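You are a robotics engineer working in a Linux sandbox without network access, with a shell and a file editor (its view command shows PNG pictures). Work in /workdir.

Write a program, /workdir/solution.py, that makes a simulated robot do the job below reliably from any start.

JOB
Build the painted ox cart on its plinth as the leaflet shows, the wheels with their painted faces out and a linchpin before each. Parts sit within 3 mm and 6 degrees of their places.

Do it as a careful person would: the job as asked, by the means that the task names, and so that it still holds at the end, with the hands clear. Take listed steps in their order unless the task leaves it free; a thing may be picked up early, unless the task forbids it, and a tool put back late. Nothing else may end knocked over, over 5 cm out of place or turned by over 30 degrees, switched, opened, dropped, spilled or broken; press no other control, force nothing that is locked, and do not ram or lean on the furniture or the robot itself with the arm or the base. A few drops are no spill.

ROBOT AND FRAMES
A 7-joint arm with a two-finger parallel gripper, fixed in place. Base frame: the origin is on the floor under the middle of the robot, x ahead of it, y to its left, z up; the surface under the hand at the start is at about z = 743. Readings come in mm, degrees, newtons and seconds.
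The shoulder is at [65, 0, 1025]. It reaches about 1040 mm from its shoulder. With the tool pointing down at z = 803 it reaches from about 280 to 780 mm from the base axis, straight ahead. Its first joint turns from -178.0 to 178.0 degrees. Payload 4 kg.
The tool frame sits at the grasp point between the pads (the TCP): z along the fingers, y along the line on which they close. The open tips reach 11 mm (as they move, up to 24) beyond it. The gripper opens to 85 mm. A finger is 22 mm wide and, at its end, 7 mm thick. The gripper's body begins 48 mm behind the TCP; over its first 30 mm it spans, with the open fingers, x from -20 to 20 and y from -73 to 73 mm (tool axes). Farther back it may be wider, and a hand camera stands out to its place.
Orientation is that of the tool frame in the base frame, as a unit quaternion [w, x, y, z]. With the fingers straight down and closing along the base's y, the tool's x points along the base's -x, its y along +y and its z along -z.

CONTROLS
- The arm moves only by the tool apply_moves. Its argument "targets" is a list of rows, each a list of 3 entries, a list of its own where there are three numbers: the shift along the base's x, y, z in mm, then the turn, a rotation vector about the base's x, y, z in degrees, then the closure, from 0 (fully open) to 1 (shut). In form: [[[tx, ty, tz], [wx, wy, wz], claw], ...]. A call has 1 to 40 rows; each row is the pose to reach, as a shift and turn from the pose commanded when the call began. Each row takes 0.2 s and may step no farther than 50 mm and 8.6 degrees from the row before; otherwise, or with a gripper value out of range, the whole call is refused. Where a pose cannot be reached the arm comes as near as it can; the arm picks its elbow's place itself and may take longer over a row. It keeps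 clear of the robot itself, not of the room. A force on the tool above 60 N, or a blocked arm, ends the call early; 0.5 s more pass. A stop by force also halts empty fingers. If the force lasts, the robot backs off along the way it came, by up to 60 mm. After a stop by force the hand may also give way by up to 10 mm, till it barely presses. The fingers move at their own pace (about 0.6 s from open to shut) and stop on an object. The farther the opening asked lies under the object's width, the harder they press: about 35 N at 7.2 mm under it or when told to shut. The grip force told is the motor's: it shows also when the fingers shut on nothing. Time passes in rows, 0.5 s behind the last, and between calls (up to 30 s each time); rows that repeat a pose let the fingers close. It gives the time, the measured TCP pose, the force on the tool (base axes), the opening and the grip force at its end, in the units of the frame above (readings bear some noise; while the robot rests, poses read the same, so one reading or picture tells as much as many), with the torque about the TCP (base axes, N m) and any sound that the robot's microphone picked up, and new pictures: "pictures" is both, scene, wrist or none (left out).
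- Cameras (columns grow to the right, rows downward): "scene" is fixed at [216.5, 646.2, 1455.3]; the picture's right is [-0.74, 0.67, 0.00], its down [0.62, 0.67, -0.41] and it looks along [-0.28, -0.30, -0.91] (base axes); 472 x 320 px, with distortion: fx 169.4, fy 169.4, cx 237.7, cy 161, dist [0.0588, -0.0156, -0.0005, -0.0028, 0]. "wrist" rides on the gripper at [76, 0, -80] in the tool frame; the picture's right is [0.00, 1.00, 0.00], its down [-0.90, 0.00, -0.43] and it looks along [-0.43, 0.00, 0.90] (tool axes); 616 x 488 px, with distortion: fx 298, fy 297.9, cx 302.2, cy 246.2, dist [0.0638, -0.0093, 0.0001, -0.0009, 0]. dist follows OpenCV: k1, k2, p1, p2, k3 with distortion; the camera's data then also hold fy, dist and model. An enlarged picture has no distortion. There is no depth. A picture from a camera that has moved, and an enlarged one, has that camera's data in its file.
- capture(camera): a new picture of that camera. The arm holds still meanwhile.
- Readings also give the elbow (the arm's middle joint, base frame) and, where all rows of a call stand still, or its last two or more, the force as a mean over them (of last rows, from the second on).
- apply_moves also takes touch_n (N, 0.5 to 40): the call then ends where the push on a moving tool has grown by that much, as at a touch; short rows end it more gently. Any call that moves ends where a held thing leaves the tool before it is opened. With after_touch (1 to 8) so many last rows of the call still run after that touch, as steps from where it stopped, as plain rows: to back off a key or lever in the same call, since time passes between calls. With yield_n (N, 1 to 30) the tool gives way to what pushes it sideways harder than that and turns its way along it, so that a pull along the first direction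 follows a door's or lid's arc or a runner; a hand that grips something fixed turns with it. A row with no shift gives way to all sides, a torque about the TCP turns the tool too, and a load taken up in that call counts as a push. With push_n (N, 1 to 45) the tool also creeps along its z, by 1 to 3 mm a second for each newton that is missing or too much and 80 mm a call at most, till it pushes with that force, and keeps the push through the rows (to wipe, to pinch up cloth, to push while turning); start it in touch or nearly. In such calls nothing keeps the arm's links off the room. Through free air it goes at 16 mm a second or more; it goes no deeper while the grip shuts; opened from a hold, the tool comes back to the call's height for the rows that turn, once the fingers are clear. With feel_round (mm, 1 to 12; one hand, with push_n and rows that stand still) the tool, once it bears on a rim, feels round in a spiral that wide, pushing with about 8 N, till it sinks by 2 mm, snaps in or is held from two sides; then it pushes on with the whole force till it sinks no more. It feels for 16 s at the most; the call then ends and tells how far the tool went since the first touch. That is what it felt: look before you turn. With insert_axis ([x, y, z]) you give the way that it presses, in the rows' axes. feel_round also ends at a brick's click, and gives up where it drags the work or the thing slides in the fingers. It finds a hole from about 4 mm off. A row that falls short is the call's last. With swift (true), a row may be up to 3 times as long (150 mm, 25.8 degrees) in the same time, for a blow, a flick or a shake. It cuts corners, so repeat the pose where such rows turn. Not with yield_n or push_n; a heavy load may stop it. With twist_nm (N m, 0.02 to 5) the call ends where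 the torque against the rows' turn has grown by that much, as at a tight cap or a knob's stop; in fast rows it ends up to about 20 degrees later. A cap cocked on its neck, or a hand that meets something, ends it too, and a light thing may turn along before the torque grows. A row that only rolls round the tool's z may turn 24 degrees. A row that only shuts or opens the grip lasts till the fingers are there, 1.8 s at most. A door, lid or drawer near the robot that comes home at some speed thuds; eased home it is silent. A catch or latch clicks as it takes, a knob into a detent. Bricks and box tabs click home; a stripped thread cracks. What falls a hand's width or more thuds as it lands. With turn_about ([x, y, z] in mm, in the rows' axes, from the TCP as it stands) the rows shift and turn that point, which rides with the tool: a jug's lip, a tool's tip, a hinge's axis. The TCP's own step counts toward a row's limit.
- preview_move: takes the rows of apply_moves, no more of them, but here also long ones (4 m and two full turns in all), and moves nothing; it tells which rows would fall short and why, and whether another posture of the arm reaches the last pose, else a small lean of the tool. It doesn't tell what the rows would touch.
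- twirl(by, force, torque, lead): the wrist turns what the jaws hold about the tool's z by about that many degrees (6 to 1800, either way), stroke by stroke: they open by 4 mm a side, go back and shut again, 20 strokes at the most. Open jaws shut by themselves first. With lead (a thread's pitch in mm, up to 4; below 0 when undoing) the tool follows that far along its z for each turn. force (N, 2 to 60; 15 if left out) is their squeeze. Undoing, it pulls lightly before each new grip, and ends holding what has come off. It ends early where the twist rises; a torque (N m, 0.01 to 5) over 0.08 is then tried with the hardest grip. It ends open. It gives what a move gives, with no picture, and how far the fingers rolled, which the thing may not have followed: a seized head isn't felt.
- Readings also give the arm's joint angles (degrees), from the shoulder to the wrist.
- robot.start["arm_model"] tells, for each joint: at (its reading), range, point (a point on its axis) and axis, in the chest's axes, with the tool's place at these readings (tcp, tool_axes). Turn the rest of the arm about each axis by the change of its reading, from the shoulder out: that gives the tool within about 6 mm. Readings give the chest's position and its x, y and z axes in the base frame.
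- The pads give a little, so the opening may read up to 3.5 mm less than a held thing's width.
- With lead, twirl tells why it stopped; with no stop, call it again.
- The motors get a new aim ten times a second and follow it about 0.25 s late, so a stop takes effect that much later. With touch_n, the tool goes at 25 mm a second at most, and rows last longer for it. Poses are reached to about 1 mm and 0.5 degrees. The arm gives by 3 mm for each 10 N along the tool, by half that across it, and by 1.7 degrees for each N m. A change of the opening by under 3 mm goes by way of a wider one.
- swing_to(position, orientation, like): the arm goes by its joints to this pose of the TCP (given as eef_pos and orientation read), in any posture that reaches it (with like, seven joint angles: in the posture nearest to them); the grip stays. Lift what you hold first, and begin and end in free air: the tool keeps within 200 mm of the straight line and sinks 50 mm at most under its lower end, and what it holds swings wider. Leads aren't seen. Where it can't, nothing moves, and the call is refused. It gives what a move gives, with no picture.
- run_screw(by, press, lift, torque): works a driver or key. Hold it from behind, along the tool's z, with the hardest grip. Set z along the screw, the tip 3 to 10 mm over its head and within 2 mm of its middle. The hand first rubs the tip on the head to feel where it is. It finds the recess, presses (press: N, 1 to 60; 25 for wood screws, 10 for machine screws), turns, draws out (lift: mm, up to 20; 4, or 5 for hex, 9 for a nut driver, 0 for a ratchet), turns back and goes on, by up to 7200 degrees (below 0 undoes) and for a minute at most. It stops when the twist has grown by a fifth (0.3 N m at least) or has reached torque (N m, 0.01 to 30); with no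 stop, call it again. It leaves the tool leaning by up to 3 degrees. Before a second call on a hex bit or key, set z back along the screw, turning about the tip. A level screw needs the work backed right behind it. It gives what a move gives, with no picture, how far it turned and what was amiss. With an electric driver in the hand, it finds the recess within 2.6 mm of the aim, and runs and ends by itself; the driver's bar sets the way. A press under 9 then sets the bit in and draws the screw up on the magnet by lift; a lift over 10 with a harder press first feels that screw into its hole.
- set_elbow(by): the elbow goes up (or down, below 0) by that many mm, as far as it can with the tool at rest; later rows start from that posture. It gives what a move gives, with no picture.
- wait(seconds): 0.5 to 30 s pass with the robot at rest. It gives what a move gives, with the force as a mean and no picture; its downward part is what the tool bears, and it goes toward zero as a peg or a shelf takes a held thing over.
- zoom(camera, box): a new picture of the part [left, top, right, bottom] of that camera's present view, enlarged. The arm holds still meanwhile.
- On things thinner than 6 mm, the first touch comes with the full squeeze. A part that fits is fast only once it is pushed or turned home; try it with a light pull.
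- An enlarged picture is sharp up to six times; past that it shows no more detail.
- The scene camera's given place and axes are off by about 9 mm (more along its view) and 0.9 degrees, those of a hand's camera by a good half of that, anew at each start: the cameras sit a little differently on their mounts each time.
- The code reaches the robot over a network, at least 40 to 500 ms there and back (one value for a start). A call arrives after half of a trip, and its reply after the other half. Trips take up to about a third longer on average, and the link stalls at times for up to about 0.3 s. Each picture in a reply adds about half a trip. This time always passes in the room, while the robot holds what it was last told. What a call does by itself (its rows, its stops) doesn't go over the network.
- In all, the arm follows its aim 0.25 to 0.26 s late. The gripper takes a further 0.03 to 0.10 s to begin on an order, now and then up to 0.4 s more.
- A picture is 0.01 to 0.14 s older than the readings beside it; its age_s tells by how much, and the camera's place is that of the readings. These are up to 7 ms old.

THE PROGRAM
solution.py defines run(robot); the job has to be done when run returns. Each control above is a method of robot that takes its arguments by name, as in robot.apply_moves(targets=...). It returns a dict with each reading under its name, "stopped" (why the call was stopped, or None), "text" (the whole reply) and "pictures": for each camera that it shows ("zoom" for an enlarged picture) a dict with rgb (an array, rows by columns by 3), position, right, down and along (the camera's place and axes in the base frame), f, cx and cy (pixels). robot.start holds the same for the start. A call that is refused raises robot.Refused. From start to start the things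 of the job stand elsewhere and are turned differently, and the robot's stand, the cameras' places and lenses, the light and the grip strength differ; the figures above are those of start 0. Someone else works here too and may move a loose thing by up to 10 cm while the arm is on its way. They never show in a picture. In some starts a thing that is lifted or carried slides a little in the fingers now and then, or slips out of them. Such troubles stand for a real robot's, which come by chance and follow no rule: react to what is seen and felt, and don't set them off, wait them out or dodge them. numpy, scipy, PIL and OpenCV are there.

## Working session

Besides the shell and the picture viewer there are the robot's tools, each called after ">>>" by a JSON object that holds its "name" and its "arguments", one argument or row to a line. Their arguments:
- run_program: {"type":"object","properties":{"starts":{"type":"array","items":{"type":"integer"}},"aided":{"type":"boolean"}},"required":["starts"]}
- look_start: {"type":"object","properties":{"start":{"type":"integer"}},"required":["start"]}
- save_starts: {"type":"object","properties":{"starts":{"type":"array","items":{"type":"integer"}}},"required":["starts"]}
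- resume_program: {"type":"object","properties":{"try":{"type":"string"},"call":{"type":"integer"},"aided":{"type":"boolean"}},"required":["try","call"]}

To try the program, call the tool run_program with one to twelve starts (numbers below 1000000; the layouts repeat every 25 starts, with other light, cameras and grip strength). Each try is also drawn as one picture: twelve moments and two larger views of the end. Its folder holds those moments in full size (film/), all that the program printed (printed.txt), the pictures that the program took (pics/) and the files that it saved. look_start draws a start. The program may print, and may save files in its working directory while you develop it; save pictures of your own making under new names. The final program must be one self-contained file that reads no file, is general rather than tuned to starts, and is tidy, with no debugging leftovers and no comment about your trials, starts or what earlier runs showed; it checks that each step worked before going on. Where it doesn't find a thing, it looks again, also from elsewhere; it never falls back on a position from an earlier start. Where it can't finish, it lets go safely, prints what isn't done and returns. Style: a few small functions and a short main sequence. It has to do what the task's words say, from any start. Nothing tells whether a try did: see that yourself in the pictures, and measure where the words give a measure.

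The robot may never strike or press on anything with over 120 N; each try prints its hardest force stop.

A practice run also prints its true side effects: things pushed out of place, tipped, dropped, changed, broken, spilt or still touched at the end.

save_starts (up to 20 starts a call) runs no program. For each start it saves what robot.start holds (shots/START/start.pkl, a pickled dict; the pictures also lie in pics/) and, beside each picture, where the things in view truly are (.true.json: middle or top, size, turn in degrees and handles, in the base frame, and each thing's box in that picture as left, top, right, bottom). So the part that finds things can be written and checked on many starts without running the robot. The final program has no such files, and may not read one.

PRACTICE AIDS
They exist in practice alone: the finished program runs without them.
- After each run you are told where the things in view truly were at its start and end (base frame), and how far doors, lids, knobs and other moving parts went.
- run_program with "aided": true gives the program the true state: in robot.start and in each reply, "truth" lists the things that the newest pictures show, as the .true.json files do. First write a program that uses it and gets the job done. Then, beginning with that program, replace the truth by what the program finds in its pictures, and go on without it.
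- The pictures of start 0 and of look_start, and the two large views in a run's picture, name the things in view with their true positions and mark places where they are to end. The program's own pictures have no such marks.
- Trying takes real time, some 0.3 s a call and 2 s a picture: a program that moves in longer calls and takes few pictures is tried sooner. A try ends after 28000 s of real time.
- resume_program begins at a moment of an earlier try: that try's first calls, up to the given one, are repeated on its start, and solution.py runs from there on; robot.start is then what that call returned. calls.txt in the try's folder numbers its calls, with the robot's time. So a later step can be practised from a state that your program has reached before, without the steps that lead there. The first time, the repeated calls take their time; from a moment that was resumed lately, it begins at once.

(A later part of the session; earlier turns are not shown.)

```bash
cd /workdir && ls && wc -l src/* && cat mk.sh && cat src/60_plan*
```

```text
__pycache__
dev
e1.py
explib.py
lg.sh
mk.sh
mont.py
montage.py
old
pics
runs
shots
solution.py
src
start0
tab.py
tab2.py
tmp
   79 src/10_geom.py
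  212 src/20_shapes.py
  199 src/30_vision.py
  128 src/35_search.py
  147 src/37_locate.py
  121 src/40_arm.py
  314 src/50_bench.py
  306 src/60_plan.py
  220 src/70_build.py
 1726 total
#!/bin/bash
cd /workdir; cat src/*.py > solution.py
[ "$1" = final ] || cat dev/overlay.py $1 >> solution.py
python -m py_compile solution.py && wc -l solution.py
# ---------------------------------------------------------------- grips and seats

class Kind:
    """How a part may be gripped, how it may lie on the table, and how it goes home.

    The twins are the turns that leave the part the same. It goes home over a depth, the way that its own axes give,
    and it is the point lead that has to be in line. From as near as near, it finds the rest of the way by itself.
    """

    def __init__(self, spots, twins, lying, depth, near, way=(0, 0, -1), lead=(0, 0, 0)):
        self.spots, self.twins, self.lying = spots, twins, lying
        self.depth, self.near, self.way, self.lead = depth, near, np.array(way), np.array(lead)


def turns(step, axis="rz"):
    return [pose(**{axis: angle}) for angle in range(0, 360, step)]


def across(width, frames, cost=0.0, sides=turns(180), room=1000):
    """Spots to grip, the better first: the pads close along each frame's y, on a width, with room under its z."""
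    return [(width, cost + 0.4 * rank, frame @ side, room) for rank, frame in enumerate(frames) for side in sides]


def board_spots(*xs):
    return across(5, [pose(x, 0, 45) for x in xs]) + across(61, [pose(z=30.5, rx=90)], 4)


UPRIGHT, ON_SIDE = pose(), pose(rx=90)
KINDS = {
    "plinth": Kind(across(16, [pose(0, -210, 80, rz=90)]), [], [], 0, 0),
    "axle": Kind(across(20, [pose(x, 0, 14) for x in (0, 25, -25)])
                 + across(49, [pose(x, 0, 28, rz=90) for x in (33.3, -33.3)], 4, room=8)
                 + across(13, [pose(x, 0, 10, rx=roll) for roll in (90, 60, 120) for x in (72, -72)], 8),
                 turns(180), [UPRIGHT, ON_SIDE, pose(rx=-90)], 46, 15),
    "pole": Kind(across(16, [pose(0, y, 7, rz=90 * np.sign(y)) for y in (55, 45, 20, -45, -20, -60)], 0, [pose()])
                 + across(14, [pose(0, y, 7, ry=90) @ pose(rz=90) for y in (0, 20, -20, -50)], 4),
                 [pose(), pose(z=14, ry=180)], [UPRIGHT, pose(ry=90)], 40, 7, lead=(0, 82.5, 7)),
    "bed": Kind(across(40, [pose(0, y, z, rz=90) for z in (29, 38) for y in (0, 25, -25)], room=13), turns(180), [UPRIGHT], 12, 5),
    "wheel": Kind(across(12, [pose(6, rx=roll) @ pose(z=51, rz=90) for roll in (0, 30, -30)])
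                  + across(26, [pose(17, ry=90)], 4, turns(30), room=5),
                  turns(15, "rx"), [pose(ry=-90)], 38, 2, way=(-1, 0, 0)),
    "linchpin": Kind(across(12, [pose(z=z) for z in (12, 9, 15)]) + across(38, [pose(z=1, rx=90)], 30),
                     turns(20), [pose(ry=90)], 18, 6, lead=(0, 0, -16)),
    "stake": Kind(across(18, [pose(z=z) for z in (43, 30)], 0, turns(90)), turns(90), [ON_SIDE], 14, 6,
                  lead=(0, 0, -14)),
    "long board": Kind(board_spots(0, 20, -20, 40, -40), turns(180), [ON_SIDE], 60, 25),
    "short board": Kind(board_spots(0, 12, -12), turns(180), [ON_SIDE], 60, 25),
    "yoke": Kind(across(16, [pose(z=15)]) + across(14, [pose(x, 0, 16.8, rx=90) for x in (35, -35)], 4),
                 turns(180), [UPRIGHT, ON_SIDE], 22, 4),
}

# The leaflet's steps: a part, the part that it sits on, and its seat there.
STEPS = [("axle", "plinth", pose(z=66.8)), ("pole", "axle", pose(0, -82.5, 20)), ("bed", "plinth", pose(z=100.8)),
         *[("wheel", "axle", side @ pose(58.5, 0, 9.7)) for side in turns(180)],
         *[("linchpin", "axle", side @ pose(84, 0, 16.5)) for side in turns(180)],
         *[("stake", "bed", pose(45 * i, 69 * j, 16)) for i, j in FOUR],
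         *[("long board", "bed", side @ pose(45, 0, 16, rz=90)) for side in turns(180)],
         *[("short board", "bed", side @ pose(0, 69, 16)) for side in turns(180)],
         ("yoke", "plinth", pose(0, -210, 94.8))]
PARTS = {name for name, _, _ in STEPS}


class Seat:
    """A place for a part: a pose on a host (None: on the table), which it reaches over a depth along a way."""

    def __init__(self, host, at, depth, near, way=(0, 0, -1), lead=(0, 0, 0), twin=pose(), cost=0.0):
        self.host, self.at, self.twin, self.cost = host, at, twin, cost
        self.depth, self.near, self.own_way, self.lead = depth, near, np.array(way), np.array(lead)

    @property
    def frame(self):
        return self.host.pose if self.host else np.eye(4)

    @property
    def way(self):
        return self.frame[:3, :3] @ self.own_way

    def pose(self, out=0.0):
        """The part's pose on the seat, or a distance before it."""
        at = self.at @ self.twin
        at[:3, 3] -= out * self.own_way
        return self.frame @ at

    def offset(self, at):
        """How far a part at a pose still has to go, and the shift that would bring it in line."""
        miss = put(self.pose(), self.lead) - put(at, self.lead)
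        return miss @ self.way, miss - (miss @ self.way) * self.way

    def holds(self, part, out=0.0, tolerance=3.5):
        """Tells whether a part is on the seat, or a distance before it, as any of its twins."""
        wanted = Thing(part.name, self.pose(out))
        misfit = cKDTree(put(wanted.pose, part.shape.points)).query(put(part.pose, part.shape.sparse))[0].max()
        return length(wanted.middle - part.middle) < tolerance and misfit < tolerance + 2


class PoleSeat(Seat):
    """The pole lies in the axle's notch and points at the plinth's front peg."""

    def __init__(self, plinth, *args, **options):
        super().__init__(*args, **options)
        self.plinth = plinth

    @property
    def frame(self):
        peg_in_host = put(inv(self.host.pose) @ self.plinth.pose, [0, -210, 0])
        return self.host.pose @ pose(rz=heading(peg_in_host) + 90)


def seats_for(bench, name, host_name, at):
    """A step's seat, once for each of the part's twins."""
    kind, host = KINDS[name], next(thing for thing in bench.cart if thing.name == host_name)
    make = partial(PoleSeat, bench.cart[0]) if name == "pole" else Seat
    return [make(host, at, kind.depth, kind.near, at[:3, :3] @ kind.way, kind.lead, twin) for twin in kind.twins]


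class Grip:
    """A way to take a part: hold is the tool's pose on it, once the pads have tipped the part by slant.

    The hand comes with the opening and by the way of door, and takes the part off by the shift lift.
    """

    def __init__(self, part, hold, slant, width, cost):
        self.part, self.hold, self.slant, self.width, self.cost = part, hold, slant, width, cost
        self.opening = self.door = self.lift = None

    @property
    def tool(self):
        return self.part.pose @ self.slant @ self.hold


def lean_of(tool):
    return np.degrees(np.arccos(np.clip(-tool[2, 2], -1, 1)))


def lean_cost(tool):
    return (lean_of(tool) / 25) ** 2 if lean_of(tool) < 97 else np.inf


def strain(arm, tool):
    """What a stretched arm and a far turn of the first joint cost at a pose."""
    joints = arm.joints(tool)
    return (max(35 - joints[3], 0) / 12) ** 2 + (max(joints[0] - 92, 0) / 6) ** 2


def doors(tool):
    """The shifts by which the hand may leave a pose before it rises, with their prices: upward, or backward."""
    upward = [(0, 25 * unit([0, 0, 1] - tool[2, 1] * tool[:3, 1]))] if abs(tool[2, 1]) < 0.6 else []
    return upward + [(by / 50, -by * tool[:3, 2]) for by in (30, 70, 130) if lean_of(tool) > 10]


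def way_out(at, door):
    """Some poses on the way from a pose through a door and up."""
    return [motion(door * share + [0, 0, up]) @ at for share, up in ((0.5, 0), (1, 0), (1, 35), (1, 80), (1, 140))]


def room_at(tools, opening, part, things):
    """The least gap, up to 5, between the hand at these poses and the things; 0 if it touches the part or the table."""
    room = 5
    for tool in tools:
        hand = Thing("hand", tool, hand_shape(opening))
        room = clearance(hand, [MAST, *things], room)
        if room < 1.2 or lowest([hand]) < TABLE or clearance(hand, [part], 0.5) < 0.5:
            return 0
    return room


def room_for(tool, width, part, things):
    """What it costs that the hand is cramped round a part, with the best opening and door for it."""
    best = (np.inf, 0, None)
    for gap, price in ((8, 0), (5, 0.3), (14, 0.6), (22, 1), (3, 1.5)):
        opening = min(width + 2 * gap, 85)
        at_part = room_at([tool], opening, part, things) if price < best[0] else 0
        for toll, door in doors(tool):
            if at_part and price + toll + (5 - at_part) ** 2 / 4 < best[0]:
                if room := min(at_part, room_at(way_out(tool, door), opening, part, things)):
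                    best = min(best, (price + toll + (5 - room) ** 2 / 4, opening, door), key=lambda one: one[0])
    return best


def lift_for(grip, things):
    """The price and the shift that take a gripped part off without running it into something."""
    part = Thing(grip.part.name, grip.part.pose @ grip.slant)
    least = clearance(part, things, 2) - 1.5
    lifts = [(toll, door + [0, 0, 3]) for toll, door in doors(grip.tool)]
    lifts.insert(int(abs(grip.tool[2, 1]) < 0.6), (0, np.array([0, 0, 28.0])))
    free = (lift for lift in lifts
            if all(clearance(Thing(part.name, at), things, 2) > least for at in way_out(part.pose, lift[1])))
    return next(free, (10, lifts[0][1]))


# Where a spot may lie on the pads, the better first: its distance from their middle line and from their tips.
BITES = np.array(sorted(itertools.product(range(-8, 9), np.arange(2.25, 8.1, 0.25)),
                        key=lambda at: -min(11 - abs(at[0]), at[1]) - (at[1] - abs(at[0])) / 100))


def pads_on(width, floors):
    """The tool's pose in a spot's frame, and how deep the pads bite, such that the finger tips clear the floors.

    Each floor is given as its normal and the spot's height over it.
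    """
    fits = np.ones(len(BITES), bool)
    for (x, y, z), height in floors:
        fits &= height + BITES @ [x, z] - 11 * abs(x) - (width / 2 + 9) * abs(y) > 1.6
    aside, bite = BITES[fits.argmax()]
    return motion([aside, 0, bite - tip_reach(width)]), min(11 - abs(aside), bite) * fits.any()


def grips_on(part, tilt):
    """The grips on a part as it lies, in which it is tipped by tilt as the pads close."""
    floor = lowest([part])
    for width, cost, frame, room in KINDS[part.name].spots:
        placed = part.pose @ frame
        pivot = np.r_[placed[:2, 3], floor if width < 6 else placed[2, 3]]
        tip = motion(turn=tilt * unit(np.cross([0, 0, 1], placed[:3, 1])), about=pivot)
        for pitch in range(-180, 180, 10):
            pitched = facing_down(0, pitch)
            spot = tip @ placed @ pitched
            if lean_of(spot) < 72:
                back, bite = pads_on(width, [(spot[2, :3], spot[2, 3] - floor), (pitched[2, :3], room)])
                if bite:
                    yield Grip(part, frame @ pitched @ back, inv(part.pose) @ tip @ part.pose, width,
                               cost + lean_cost(spot) + (tilt / 3) ** 2 + max(4.5 - bite, 0) ** 2 / 4)


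def choose_seat(bench, name, hold, width, seats, limit=np.inf):
    """The cheapest of the seats for a part held so: its cost, the seat (or None), and the hand's opening and door."""
    arm, options, best = bench.arm, [], (limit, None, 0, None)
    for seat in seats:
        home = seat.pose() @ hold
        cost = seat.cost + lean_cost(home)
        if cost < limit and arm.reaches(home) and arm.reaches(seat.pose(seat.depth + 12) @ hold):
            options.append((cost + strain(arm, home), seat, home))
    for cost, seat, home in sorted(options, key=lambda option: option[0]):
        if cost < best[0]:
            price, opening, door = room_for(home, width, Thing(name, seat.pose()), bench.things)
            if cost + price < best[0] and arm.reaches(motion(door) @ home):
                best = (cost + price, seat, opening, door)
    return best


def grip_cost(bench, grip, seats, limit):
    """The whole cost of a grip, with that of the best seat for it if seats are given; inf if it is over the limit."""
    arm, others, cost = bench.arm, bench.besides([grip.part]), grip.cost
    onward = min(seat.cost + lean_cost(seat.pose() @ grip.hold) for seat in seats) if seats else 0
    if cost + onward > limit - 0.01 or not arm.reaches(grip.tool) or not arm.reaches(raised(grip.tool, 25)):
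        return np.inf
    price, grip.opening, grip.door = room_for(grip.tool, grip.width, grip.part, others)
    cost += price + strain(arm, grip.tool)
    if cost + onward >= limit:
        return np.inf
    price, grip.lift = lift_for(grip, others)
    if not seats:
        return cost + price
    onward, seat, *_ = choose_seat(bench, grip.part.name, grip.hold, grip.width, seats, limit - cost - price)
    return cost + price + onward if seat else np.inf


def choose_grip(bench, parts, seats=(), limit=np.inf):
    """The cheapest grip on one of the parts that (if seats are given) can bring it to one of them, or None."""
    best = None
    for tilt in sorted(range(-20, 21, 4), key=abs):
        if (tilt / 3) ** 2 < limit:
            for grip in sorted((grip for part in parts for grip in grips_on(part, tilt)), key=lambda grip: grip.cost):
                if grip.cost < limit and (cost := grip_cost(bench, grip, seats, limit)) < limit:
                    best, limit, grip.cost = grip, cost, cost
    return best


def within_reach(arm, name, seats, shift=(0, 0, 0)):
    """Tells whether a part, in its best grip, can be brought over one of the seats, were they shifted."""
    holds = [KINDS[name].spots[0][2] @ facing_down(0, pitch) @ pose(z=-16) for pitch in (0, 20, -20)]
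    return any(arm.reaches(motion(shift) @ seat.pose(seat.depth + 20) @ hold) for seat in seats for hold in holds)


def standing(name, turn):
    """The pose of a part that is turned so and stands with its middle over the origin."""
    thing = Thing(name, turn)
    return motion(-np.r_[thing.middle[:2], lowest([thing])]) @ turn


def rests_for(bench, name):
    """Free places to set a part down and take a new grip, the better first: in its rack, or on the table."""
    on_end = [at @ standing(name, pose(ry=90)) for _, at in BOARD_SLOTS] if "board" in name else []
    slots = {"board rack": [at for other, at in BOARD_SLOTS if "board" in name] + on_end,
             "stake rack": [at for other, at in STAKE_SOCKETS if other == name],
             "wheel rest": [WHEEL_IN_REST[1][1]] * (name == "wheel")}
    rests = [Seat(rack, motion(turn=[0, 0, turn], about=Thing(name, at).middle) @ at, 18, 6)
             for rack in bench.things for at in slots.get(rack.name, ()) for turn in (0, 180)]
    spot = bench.free_spot()
    rests += [Seat(None, motion(spot) @ turn @ standing(name, lying), 0, 20)
              for lying in KINDS[name].lying for turn in turns(45)]
    others = [thing for thing in bench.things if thing.name != name or thing in bench.cart
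              or length(thing.middle[:2] - spot[:2]) > 40]
    return [rest for rest in rests if clearance(Thing(name, rest.pose(rest.depth + 8)), others) > 5]


def detours_for(bench, name, seats):
    """The rests, once for each of the part's twins, each with the cost of going on from there to one of the seats."""
    detours = []
    for rank, rest in enumerate(rests_for(bench, name)):
        grip = choose_grip(bench, [Thing(name, rest.pose())], seats, 24)
        cost = 5 + (grip.cost if grip else 40 + rank / 4)
        detours += [Seat(rest.host, rest.at, rest.depth, rest.near, twin=twin, cost=cost) for twin in KINDS[name].twins]
    return detours
```

```bash
cd /workdir && cat src/70_build*
```

```text
# ---------------------------------------------------------------- building

def let_go(bench, opening, door, top):
    """Opens the fingers, slides them off through a door and rises over a height."""
    arm = bench.arm
    arm.grip(opening)
    arm.probe(motion(door) @ arm.aim, 4, 8)
    arm.go(*bench.way_up(arm.aim, top + 30))


def grasp(bench, grip):
    """Comes down on a part, looking at it on the way, and shuts the fingers on it."""
    arm, part, views = bench.arm, grip.part, []
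    top = highest([part])
    arm.grip(grip.opening)
    bench.travel(bench.overhead(motion(grip.door) @ grip.tool, bench.ceiling))
    bench.watch(part, views)
    bench.check_around(part, views[-1])
    arm.go(*bench.way_up(motion(grip.door) @ grip.tool, top + 8)[::-1])
    bench.watch(part, views)
    before = motion(grip.door) @ grip.tool
    arm.go(raised(before, max(arm.aim[2, 3] - before[2, 3] - 3, 0)))
    if not (arm.probe(before) or arm.probe(grip.tool)) or length((grip.tool - arm.pose)[:3, 3]) < 2.5:
        arm.grip(0)
        if -4 < arm.width - grip.width < 6:
            return
    bench.doubt(part if part.name in PARTS else bench.group_of(part)[0])
    let_go(bench, grip.opening, grip.door, top)
    raise Setback(f"the fingers did not get hold of the {part.name}")


def fetch(bench, grip, seat):
    """Takes a part in the fingers and, unless it hangs on its way to the seat already, lifts it."""
    arm, part = bench.arm, grip.part
    grasp(bench, grip)
    anchor, untipped = inv(grip.hold), inv(arm.pose) @ part.pose
    anchor = motion((put(inv(arm.pose) @ grip.tool, [0, 0, 0])) * [1, 0, 1]) @ anchor
    tip = turn_between(anchor, untipped)
    bench.take_out(part)
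    bench.held = Held(part, anchor, grip.width, SKEWED if length(tip) > 2 else GRIPPED)
    if not is_hung(part, seat):
        arm.go(motion(grip.lift) @ arm.aim, step=4)
        if length(tip) > 2:
            arm.go(*bench.way_up(arm.aim, TABLE + 50))
            bench.held.track(bench.look(), bench.things, [np.r_[0, 0, 0, tip * share] for share in (0.5, 1)])


def is_hung(part, seat):
    """Tells whether a part that goes home sideways has begun to do so."""
    gap, _ = seat.offset(part.pose)
    return abs(seat.way[2]) < 0.5 and gap < seat.depth and seat.holds(part, gap, 12)


def line_up(bench, seat, out, aside=(0, 0, 0)):
    """Brings the held part to a distance before its seat; backs off a little if it touches something on the way."""
    arm, in_hand = bench.arm, bench.held.at
    tool = motion(aside) @ seat.pose(out) @ inv(in_hand)
    if length(turn_between(arm.pose, tool)) < 0.6:
        tool = arm.shifted_to(tool, put(in_hand, seat.lead))
    if arm.probe(tool, force=5):
        arm.go(motion(-3 * seat.way) @ arm.aim)


def insert(bench, seat):
    """Feeds the held part home. Where it catches, the hand feels for the way in, looks, and lines it up again."""
    arm, held, aside = bench.arm, bench.held, np.zeros(3)

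    def offset():
        return seat.offset(arm.pose @ held.at)

    for _ in range(7):
        line_up(bench, seat, min(max(offset()[0], 0) + 2.5, seat.depth + 3), aside)
        arm.probe(motion((offset()[0] + 2.5) * seat.way) @ arm.aim, step=1.3, force=3)
        caught_at, _ = offset()
        if caught_at > seat.near:
            bench.watch(seat.host, [])
            caught_at, _ = offset()
        if caught_at > seat.near:
            arm.feel_for_hole(seat.way)
            bench.watch(seat.host, [])
        gap, miss = offset()
        note("gap", caught_at, gap, inv(seat.pose()) @ arm.pose @ held.at, held.slid)
        if gap < seat.near and length(miss) < 4:
            return
        aside = -miss * (gap < caught_at - 2 and length(miss) < 3)
    arm.probe(motion((offset()[0] - seat.depth - 15) * seat.way) @ arm.aim, force=15)
    raise Setback(f"the {held.part.name} does not go home")


def carry(bench, seat):
    """Brings the held part before a seat, looking at both on the way."""
    arm, held, views = bench.arm, bench.held, []
    top = highest(bench.group_of(seat.host)) if seat.host else TABLE + 30
    near = seat.pose(seat.depth + 12) @ inv(held.at)
    aside = near[:3, 1] * [1, 1, 0] * np.sign(near[:3, 1] @ (arm.shoulder - near[:3, 3])) * 70
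    bench.travel(bench.overhead(motion(aside) @ near, top + 25))
    bench.watch(seat.host, views)
    arm.go(*bench.way_up(seat.pose(seat.depth + 12) @ inv(held.at), top + 20)[::-1])
    for out in (12, 5):
        line_up(bench, seat, seat.depth + out)
        bench.watch(seat.host, views)


def confirm(bench, part, seat):
    """Clears the doubt about a part that was just let go if the pictures show it there; if need be, from more sides."""
    views = [bench.look()]
    for yaws, least in (((), 0.7), ((50, -50), 0.5)):
        views += bench.close_views(part.middle, yaws, 0, 230)
        if seat.host:
            bench.track(bench.group_of(seat.host), views[-1:])
        part.pose = seat.pose()
        quality = fit([Body([part], SETTLING)], views, bench.things, (4, 2, 1))
        note("confirm", quality, inv(seat.pose()) @ part.pose)
        if quality > least and seat.holds(part, tolerance=3.5 if yaws else 2.5):
            part.pose = rolled_up(part.name, part.pose)
            del bench.doubted[part]
            return


def deliver(bench, targets):
    """Takes the held part to the best of the targets, sets it there and lets go."""
    arm, held = bench.arm, bench.held
    _, seat, opening, door = choose_seat(bench, held.part.name, inv(held.at), held.width, targets)
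    if not seat:
        raise Setback(f"there is no place to set the {held.part.name} down")
    held.hints.append(seat.pose())
    if not is_hung(Thing(held.part.name, arm.pose @ held.at), seat):
        carry(bench, seat)
    insert(bench, seat)
    bench.release(seat.pose())
    let_go(bench, opening, door, highest([held.part]))
    confirm(bench, held.part, seat)


def slide_plinth(bench, shifts):
    """Slides the plinth by its front post, by the first of the shifts that there is room for."""
    arm, cart = bench.arm, bench.cart
    others = [MAST, *bench.besides(cart)]
    free = (shift for shift in shifts
            if all(clearance(Thing(thing.name, motion(shift * share) @ thing.pose), others) > 3
                   for thing in cart for share in (0.3, 0.65, 1)))
    shift, grip = next(free, None), choose_grip(bench, cart[:1])
    if shift is None or grip is None:
        return
    grasp(bench, grip)
    arm.go(motion(shift) @ arm.aim, step=4)
    for thing in cart:
        thing.pose = motion(shift) @ thing.pose
    bench.drawn += shift
    let_go(bench, grip.opening, grip.door, highest(cart))
    bench.watch(cart[0], [])


def bring_into_reach(bench, name, seats):
    """Draws the plinth nearer if a seat is too far out; before the last step, it goes back to near its old place."""
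    arm, drawn = bench.arm, bench.drawn
    if name == STEPS[-1][0] and length(drawn) > 35:
        slide_plinth(bench, [-drawn * share for share in (1, 1 - 30 / length(drawn))])
    if not within_reach(arm, name, seats):
        inward = unit((arm.shoulder - seats[0].pose()[:3, 3]) * [1, 1, 0])
        shifts = (put(pose(rz=turn), size * inward) for size in range(10, 200, 10) for turn in (0, 20, -20, 40, -40))
        slide_plinth(bench, (shift for shift in shifts if within_reach(arm, name, seats, shift - 6 * inward)))


def loose(bench, name):
    return [thing for thing in bench.besides(bench.cart) if thing.name == name]


def plan(bench, name, seats):
    """A grip on a loose part of this name and where it may be taken: to the seats, or to a rest for a better grip."""
    parts, targets = loose(bench, name), seats
    if not (grip := choose_grip(bench, parts, targets, 10.5)):
        targets = seats + detours_for(bench, name, seats)
        grip = choose_grip(bench, parts, targets)
    if not grip:
        raise Setback(f"there is no grip that brings the {name} to its seat")
    note("plan", name, grip.cost, grip.tool, "lean", lean_of(grip.tool), grip.width, grip.opening, grip.slant, len(targets) - len(seats))
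    return grip, targets


def adopt(bench, name, seat):
    """Counts a loose part to the cart if it was seen on the seat; tells whether there was one."""
    for part in loose(bench, name):
        if seat.holds(part):
            bench.take_out(part)
            bench.cart.append(part)
            part.pose = seat.frame @ seat.at
            return True
    return False


def mount(bench, name, host_name, at):
    """Does one step of the leaflet."""
    seats, targets = seats_for(bench, name, host_name, at), []
    for _ in range(12):
        try:
            bench.clear_doubts()
            if adopt(bench, name, seats[0]):
                return
            if not bench.held:
                bring_into_reach(bench, name, seats)
                grip, targets = plan(bench, name, seats)
                fetch(bench, grip, seats[0])
            deliver(bench, targets)
        except Setback as setback:
            print(f"Setback: {setback}.")
            if bench.held and (isinstance(setback, Slip) or bench.arm.width < 1.2):
                fallen = Thing(name, bench.arm.pose @ bench.held.at)
                note("DROPPED", name, fallen.pose)
                bench.release(raised(fallen.pose, bench.table - lowest([fallen])))
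    raise Setback(f"the {name} could not be seated")


def run(robot):
    bench = Bench(robot)
    bench.survey()
    for step in STEPS:
        mount(bench, *step)
```

```bash
cd /workdir && cat src/40_arm* src/50_bench*
```

```text
# ---------------------------------------------------------------- the arm

class Setback(Exception):
    """A step did not go as planned."""


class Slip(Setback):
    """What was held has left the fingers."""


@lru_cache(4096)
def facing_down(yaw, pitch=0.0):
    """The tool's axes with its x toward yaw; a pitch swings the fingers toward that side."""
    return pose(rz=yaw) @ pose(rx=180) @ pose(ry=pitch)


class Arm:
    """The robot's controls in terms of poses, and a model of the arm with its elbow up."""

    def __init__(self, robot):
        self.robot, self.reading, self.closure = robot, robot.start, 0.0
        self.aim, model = self.pose, robot.start["arm_model"]
        points = np.array(model["point"])
        self.shoulder = np.r_[points[0, :2], points[1, 2]] + robot.start["chest position"]
        self.links = length(np.array([points[3] - points[1], points[5] - points[3], model["tcp"] - points[5]]))
        self.limits = np.array(model["range"], float) + [8, -8]
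        self.limits[3] = 19, self.limits[3, 1] + 4

    @property
    def pose(self):
        turn = Rotation.from_quat(np.roll(self.reading["orientation"], -1))
        return pose_of(self.reading["eef_pos"], turn.as_matrix())

    @property
    def width(self):
        return self.reading["gripper_width"]

    def joints(self, tool):
        upper, fore, hand = self.links
        wrist = tool[:3, 3] - hand * tool[:3, 2] - self.shoulder
        bend = np.arccos(np.clip((wrist @ wrist - upper ** 2 - fore ** 2) / (2 * upper * fore), -1, 1))
        lean = np.arctan2(length(wrist[:2]), wrist[2]) - np.arctan2(fore * np.sin(bend), upper + fore * np.cos(bend))
        rest = (pose(ry=np.degrees(lean + bend), rz=heading(wrist)).T @ tool)[:3, :3]
        roll = wrap(2 * heading(rest[:2, 2])) / 2
        rest = pose(rz=-roll)[:3, :3] @ rest
        return np.array([heading(wrist), np.degrees(lean), 0, np.degrees(bend), -roll,
                         heading(rest[[2, 0], 2]), wrap(heading(rest[1, [1, 0]] * [-1, 1]))])

    def tool_at(self, joints):
        at = pose(*self.shoulder)
        for roll, bend, link in zip(joints[0:6:2] * [1, -1, -1], joints[1::2], self.links):
            at = at @ pose(ry=bend, rz=roll) @ pose(z=link)
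        return at @ pose(rz=180 - joints[6])

    def reaches(self, tool):
        joints, wrist = self.joints(tool), put(tool, [0, 0, -self.links[2]]) - self.shoulder
        return ((joints > self.limits[:, 0]) & (joints < self.limits[:, 1])).all() and length(wrist[:2]) > 200

    def call(self, control, aim, **arguments):
        """Runs a control that is to end at the pose aim; tells why it stopped early, if it did."""
        self.reading = getattr(self.robot, control)(**arguments)
        stop, line = self.reading["stopped"], (aim - self.aim)[:3, 3]
        if stop and "row's line" in stop:
            aim = part_way(self.aim, aim, np.clip(line @ (self.pose - self.aim)[:3, 3] / (line @ line + 1e-9), 0, 1))
        elif stop or length((aim - self.pose)[:3, 3]) > 5 or length(turn_between(aim, self.pose)) > 2:
            aim = self.pose
        self.aim = aim
        if stop and "left the tool" in stop:
            raise Slip("a part slipped out of the fingers")
        return stop

    def follow(self, tools, **options):
        rows = [[(tool - self.aim)[:3, 3].tolist(), turn_between(self.aim, tool).tolist(), self.closure]
                for tool in tools]
        return self.call("apply_moves", tools[-1], targets=rows, **options)

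    def move(self, tool, step=20.0, **options):
        """Goes straight to a pose in rows of about step mm; tells why it stopped early, if it did."""
        count = max(length((tool - self.aim)[:3, 3]) / step, length(turn_between(self.aim, tool)) / 5)
        return self.follow(between(self.aim, tool, min(int(count) + 2, 41))[1:], **options) if count > 0.01 else None

    def go(self, *tools, step=20.0):
        """Goes straight from pose to pose through free air."""
        for tool in tools:
            if self.move(tool, step):
                raise Setback(f"a move was stopped: {self.reading['stopped']}")

    def probe(self, tool, step=3.0, force=4.0):
        """Goes slowly toward a pose; tells whether it touched something first."""
        return bool(self.move(tool, step, touch_n=force))

    def feel_for_hole(self, way):
        """Pushes lightly one way and feels round until what is held sinks in."""
        self.follow([self.aim] * 2, push_n=2.5, feel_round=3, insert_axis=way.tolist())

    def swing(self, tool):
        """Goes to a pose by the joints, in legs that stay near their chords; in rows where a swing is refused."""
        start, end = np.array(self.reading["joint angles"]), self.joints(tool)
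        stops = np.linspace(start, end, int(length((end - start) * [1, 0.7, 0.7, 0.7, 0.6, 0.6, 0.4]) / 70) + 2)
        for first, last in zip(stops, stops[1:]):
            via = self.tool_at(last)
            turn = np.roll(Rotation.from_matrix(via[:3, :3]).as_quat(), 1)
            try:
                self.call("swing_to", via, position=via[:3, 3].tolist(), orientation=turn.tolist(), like=last.tolist())
            except self.robot.Refused:
                path = [self.tool_at(joints) for joints in np.linspace(first, last, 40)]
                self.follow(path if length(last - first) > 60 else path[1::2])
            if self.reading["stopped"]:
                raise Setback(f"a swing was stopped: {self.reading['stopped']}")

    def grip(self, width):
        closure = float(np.clip(1 - width / 85, 0, 1))
        if closure != self.closure:
            self.closure = closure
            self.follow([self.aim] * 2)

    def shifted_to(self, tool, point):
        """The aim that, with no turn, brings a point of the tool's frame where it would be at a pose."""
        return pose_of(put(tool, point) - self.pose[:3, :3] @ point, self.aim[:3, :3])


# ---------------------------------------------------------------- the bench

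TABLE = 743.5
CAMERA = pose_of([77, 0, -82], np.c_[[0, 1, 0], [-0.9023, 0, -0.431], [-0.431, 0, 0.9023]])
MAST = Thing("mast", pose())

# How far things may shift and turn in a fit.
SLIDING = [5, 5, 0, 0, 0, 3]
SEATED = [0.5, 0.5, 0, 0, 0, 0.7]
SETTLING = [1.5, 1.5, 1.5, 1, 1, 2]
GRIPPED = [0.8, 0.4, 0.8, 0.7, 3, 0.7]
SKEWED = [3, 1.5, 3, 4, 4, 1.5]


def aimed(point, yaw, pitch, distance):
    """The tool's pose that has the camera look at a point from a distance."""
    camera = facing_down(yaw, pitch) @ CAMERA
    camera[:3, 3] = point - distance * camera[:3, 2]
    return camera @ inv(CAMERA)


class Held:
    """A part in the fingers: where it sat in the tool's frame when they shut, and how it has slid since."""

    def __init__(self, part, anchor, width, play):
        self.part, self.anchor, self.width, self.play = part, anchor, width, np.array(play)
        self.at, self.slid, self.hints = anchor, np.zeros(6), [part.pose]
        self.targets, self.setbacks = [], 0

    def track(self, view, scene, guesses=()):
        """Fits the part to a picture: as it was gripped, slid down between the pads, and as otherwise guessed."""
        tool, rider = view.riders[0].pose, view.riders[1]
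        downward = tool @ pose(z=tip_reach(self.width) - 6, ry=heading(-tool[2, [2, 0]]))
        sideways, _, down, _, pivot, _ = np.eye(6)

        def attempt(slid, handicap, loose=6):
            rider.pose = tool @ self.anchor
            body = Body([rider], self.play + loose * down, downward)
            body.move(slid)
            quality = fit([body], [view], scene, (4, 2, 1, 0.7))
            return quality - handicap - max(-body.moved[2] - 1, 0) / 15, body.moved, inv(tool) @ rider.pose

        results = [attempt(self.slid * (1 - down), 0.03 * (self.slid[2] > 3), 0)]
        results += [attempt(guess, 0.02) for guess in (self.slid, *guesses)]
        results += [attempt(self.slid + by * down, 0.04 + by / 200) for by in (5, 10, 15, 21)]
        if max(quality for quality, *_ in results) < 0.5:
            jolts = [7 * sideways, 12 * pivot, 24 * pivot]
            results += [attempt(self.slid + side * jolt, 0.2) for jolt in jolts for side in (1, -1)]
        quality, slid, at = max(results, key=lambda result: result[0])
        if quality > 0.3:
            self.slid, self.at = slid, at
        rider.pose = tool @ self.at


class Bench:
    """What is known of the things: they stand in groups that slide as one. The plinth's group is the cart."""

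    def __init__(self, robot):
        self.arm, self.lens = Arm(robot), Lens()
        self.table, self.groups, self.area = TABLE, [], None
        self.held, self.doubted, self.mounted, self.drawn = None, {}, {}, np.zeros(3)

    @property
    def things(self):
        return [thing for group in self.groups for thing in group]

    @property
    def cart(self):
        return next(group for group in self.groups if group[0].name == "plinth")

    def group_of(self, thing):
        return next(group for group in self.groups if thing in group)

    def besides(self, things):
        return [thing for thing in self.things if thing not in things]

    def take_out(self, part):
        self.mounted.pop(part, None)
        self.groups = [[thing for thing in group if thing is not part] for group in self.groups if group != [part]]

    def doubt(self, thing, hints=()):
        """Notes that a thing has to be found again; a part may have left its group, and may be at the hinted poses."""
        if thing.name in PARTS:
            self.take_out(thing)
            self.groups.append([thing])
        self.doubted[thing] = [thing.pose, *hints]

    def release(self, at):
        """Notes that the held part has left the hand, perhaps for this pose."""
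        held, self.held = self.held, None
        held.part.pose = at
        self.doubt(held.part, held.hints)

    def free_spot(self):
        """A spot at a handy distance, among the places where things stood at the start, that is far from them now."""
        spots = np.mgrid[-200:900:20, -600:900:20].reshape(2, -1).T
        spots = spots[(spots @ self.area[:, :2].T + self.area[:, 2] < -60).all(1)]
        taken = np.vstack([put(thing.pose, thing.shape.sparse)[:, :2] for thing in self.things])
        room = cKDTree(taken).query(spots)[0]
        far = np.abs(length(spots - self.arm.shoulder[:2]) - 520)
        return np.r_[spots[np.argmax(np.minimum(room, 180) - far ** 2 / 600)], self.table]

    def load(self, tool):
        """The hand and what it holds, with the tool at a pose."""
        hand = Thing("hand", tool, hand_shape(max(round(self.arm.width), 0)))
        return [hand, Thing(self.held.part.name, tool @ self.held.at)] if self.held else [hand]

    def look(self):
        if self.held and self.arm.width < 1.2:
            raise Slip("the fingers are empty")
        return View(self.arm.robot.capture(camera="wrist")["pictures"]["wrist"], self.lens, self.load(self.arm.pose))

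    # Moving about.

    @property
    def ceiling(self):
        """A height over everything on the table but the leaflet."""
        things = [thing for thing in self.things if thing.name != "leaflet"]
        return (highest(things) if things else TABLE + 150) + (70 if self.doubted else 20)

    def overhead(self, tool, height):
        """The pose above this one where nothing of the load is under a height, moved into reach if need be."""
        tool = raised(tool, max(height - lowest(self.load(tool)), 0))
        outward = unit((tool[:3, 3] - self.arm.shoulder) * [1, 1, 0])
        shifted = (motion(outward * by) @ tool for size in range(0, 200, 10) for by in (-size, size))
        return next(filter(self.arm.reaches, shifted), tool)

    def way_up(self, tool, height):
        """Two poses that take the load over a height: straight up as far as the arm reaches, then the rest."""
        top = self.overhead(tool, height)
        straight = (raised(tool, by) for by in np.arange(top[2, 3] - tool[2, 3], 0, -10))
        return next(filter(self.arm.reaches, straight), tool), top

    def is_clear(self, tools, gap):
        return all(clearance(rider, [MAST, *self.things], gap) >= gap for tool in tools for rider in self.load(tool))

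    def travel(self, goal):
        """Goes to a pose over the tops of the things on the table."""
        arm, ceiling = self.arm, self.ceiling
        for extra in (0, 20, 45, 80, 130, 200):
            (bend, up), (drop, over) = self.way_up(arm.aim, ceiling + extra), self.way_up(goal, ceiling + extra)
            swept = [arm.tool_at(joints) for joints in np.linspace(arm.joints(up), arm.joints(over), 14)]
            if (min(lowest(self.load(tool)) for tool in swept) > ceiling - 5 and self.is_clear(swept[1:-1], 15)
                    and self.is_clear(between(bend, up, 4)[1:] + between(over, drop, 4) + between(drop, goal, 5), 2)):
                arm.go(bend, up)
                arm.swing(over)
                return arm.go(drop, goal)
        raise Setback("there is no clear way for the hand")

    def views_from(self, tools):
        views = []
        for tool in filter(self.arm.reaches, tools):
            try:
                self.travel(tool)
                views.append(self.look())
            except Slip:
                raise
            except Setback as setback:
                print(f"A view is left out: {setback}.")
        return views

    # Finding things.

    def wide_views(self, azimuths=(78, 50, 22, -6, -34), radius=560):
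        spots = [put(pose(*self.arm.shoulder[:2], rz=azimuth), [radius, 0, TABLE]) for azimuth in azimuths]
        return self.views_from([aimed(spot, azimuth, 25.5, 490) for spot, azimuth in zip(spots, azimuths)])

    def close_views(self, point, yaws, pitch, distance):
        """Views of a point from some sides; the tool's pitch is changed where the arm would not reach."""
        azimuth, tools = heading(point - self.arm.shoulder), []
        for yaw in yaws:
            stances = (aimed(point, azimuth + yaw * share, pitch + more, distance)
                       for share, more in itertools.product((1, 0.6), (0, 15, -15, 30, -30, 45)))
            tools += itertools.islice(filter(self.arm.reaches, stances), 1)
        return self.views_from(tools)

    def find_kits(self, views):
        """Places every kit anew; gives the names of those that were not seen."""
        self.groups, missing = [], []
        for kits in (KITS, SMALL_KITS):
            overview = Overview(views, (420, 150), 700, TABLE, self.things)
            for kit in kits:
                rating, things = search(kit, overview, self.things)
                if rating > 0.25:
                    self.groups.append(things)
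                elif kit[0][0] != "tin":
                    missing.append(kit[0][0])
        return missing

    def calibrate(self, views, slacks):
        bodies = [Body(group, [5, 5, 1, 0, 0, 2]) for group in self.groups if group[0].name not in ("tin", "leaflet")]
        fit(bodies, views, self.things, slacks, mount_play=1.0)

    def survey(self):
        """Finds everything on the table, and learns how the camera sits on its mount."""
        views = self.wide_views()
        self.lens.balance(views)
        self.find_kits(views)
        if any(group[0].name == "plinth" for group in self.groups):
            point = self.cart[0].middle - [0, 0, 27]
            views += self.close_views(point, (90, 0, -90), 0, 270) + self.close_views(point, (-90,), 45, 280)
        self.calibrate(views, (14, 8, 4, 2, 1))
        if self.find_kits(views):
            views += self.wide_views((-20, 8, 36, 64, 88), 450)
            if missing := self.find_kits(views):
                raise Setback(f"these were not found: {', '.join(missing)}")
        self.calibrate(views, (3, 1.5, 1))
        self.table = np.median([lowest(group) for group in self.groups if group[0].name in KINDS])
        self.area = ConvexHull(np.vstack([put(t.pose, t.shape.corners)[:, :2] for t in self.things])).equations
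        for group in self.groups:
            self.settle(group, views)

    def settle(self, group, views):
        """Sets a group that was just found on the table's top, and a wheel in its rest the right way round."""
        sink = motion([0, 0, self.table - lowest(group)])
        for thing in group:
            thing.pose = sink @ thing.pose
        if group[-1].name == "wheel":
            self.check_faces(group[-1], views + self.close_views(group[-1].middle, (60, -60), -10, 280))

    def check_faces(self, wheel, views):
        if not faces_right(wheel, views, self.things):
            wheel.pose = wheel.pose @ pose(12, rz=180)

    def find_group(self, group):
        """Searches for a group round its last place, then on the whole table."""
        kit, others = [(thing.name, inv(group[0].pose) @ thing.pose) for thing in group], self.besides(group)
        around, rating = np.r_[group[0].middle[:2], self.table], 0
        if views := self.close_views(around, (0, 50), 20, 400):
            rating, found = search(kit, Overview(views, around, 280, self.table, others), others)
        if rating < 0.4:
            views += self.wide_views()
            rating, found = search(kit, Overview(views, (420, 150), 700, self.table, others), others)
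        if rating < 0.3:
            raise Setback(f"the {group[0].name} was not found")
        for thing, twin in zip(group, found):
            thing.pose = twin.pose
        self.settle(group, views)

    def find_part(self, part, hints):
        """Searches for a part round its last place, then more widely and from lower down, and checks it from near."""
        around, known, views = np.r_[part.middle[:2], self.table + 30], self.besides([part]), []
        searches = [partial(self.close_views, around, (0, 75, -75), 10, 350), self.wide_views,
                    partial(self.close_views, around, (45, 135, -135, -45), -25, 380)]
        for more_views in searches:
            views += more_views()
            rating, part.pose = locate(part.name, views, known, self.table, hints) if views else (0, part.pose)
            if rating > 0.3 and (near := self.close_views(part.middle, (-85, 0, 85), -5, 250)):
                rating, part.pose = locate(part.name, near, known, self.table, [part.pose, *hints])
                if rating > 0.45:
                    return self.check_faces(part, near) if part.name == "wheel" else None
            part.pose = hints[0]
        raise Setback(f"the {part.name} was not found")

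    def clear_doubts(self):
        """Finds the doubted things again, the parts last."""
        for thing in sorted(self.doubted, key=lambda thing: thing.name in PARTS):
            print(f"Looking for the {thing.name}.")
            if thing.name in PARTS:
                self.find_part(thing, self.doubted[thing])
            else:
                self.find_group(self.group_of(thing))
            del self.doubted[thing]

    def trial_fit(self, group, view):
        """A body of copies of a group's things, fitted to a picture; if they fit badly, from farther off too."""
        trials = []
        for slacks in ((6, 3, 1.5, 0.7), (24, 12, 6, 3, 1.5, 0.7)):
            trials.append(Body([Thing(thing.name, thing.pose) for thing in group], np.multiply(SLIDING, slacks[0] / 6)))
            if fit(trials[-1:], [view], self.besides(group) + trials[-1].things, slacks) > 0.75:
                break
        return trials[-1] if trials[-1].quality > trials[0].quality + 0.08 and trials[-1].seen > 80 else trials[0]

    def track(self, group, views):
        """Fits a group to the pictures; tells whether the last of them has it there, or shows too little of it."""
        trial = self.trial_fit(group, views[-1])
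        if trial.quality < 0.35:
            return trial.seen < 20
        change = trial.things[0].pose @ inv(group[0].pose)
        if length(trial.moved[:2]) > 1.5:
            del views[:-1]
        for thing in group:
            thing.pose = change @ thing.pose
        if views[1:]:
            fit([Body(group, SLIDING)], views, self.things, (2, 1))
        return True

    def watch(self, thing, views):
        """Adds a picture to the views, and fits what is held and a thing with its group to it."""
        views.append(self.look())
        if self.held:
            self.held.track(views[-1], self.things)
        if thing:
            group = self.group_of(thing)
            if not self.track(group, views):
                self.miss(group[0])
            if thing is not group[0]:
                body = Body([thing], SEATED)
                if fit([body], views[-2:], self.things, (1.5, 1, 0.7)) < 0.25 and body.seen > 30:
                    self.miss(group[0] if thing in self.mounted else thing)

    def check_around(self, thing, view):
        """Makes sure that the groups near a thing are still there."""
        for group in self.groups:
            if thing not in group and group[0].name != "leaflet" and clearance(thing, group, 150) < 150:
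                trial = self.trial_fit(group, view)
                if trial.quality < 0.25 and trial.seen > 50 or length(trial.moved[:2]) > 8:
                    self.miss(group[0])

    def miss(self, thing):
        self.doubt(thing)
        raise Setback(f"the {thing.name} is not where it was")
```

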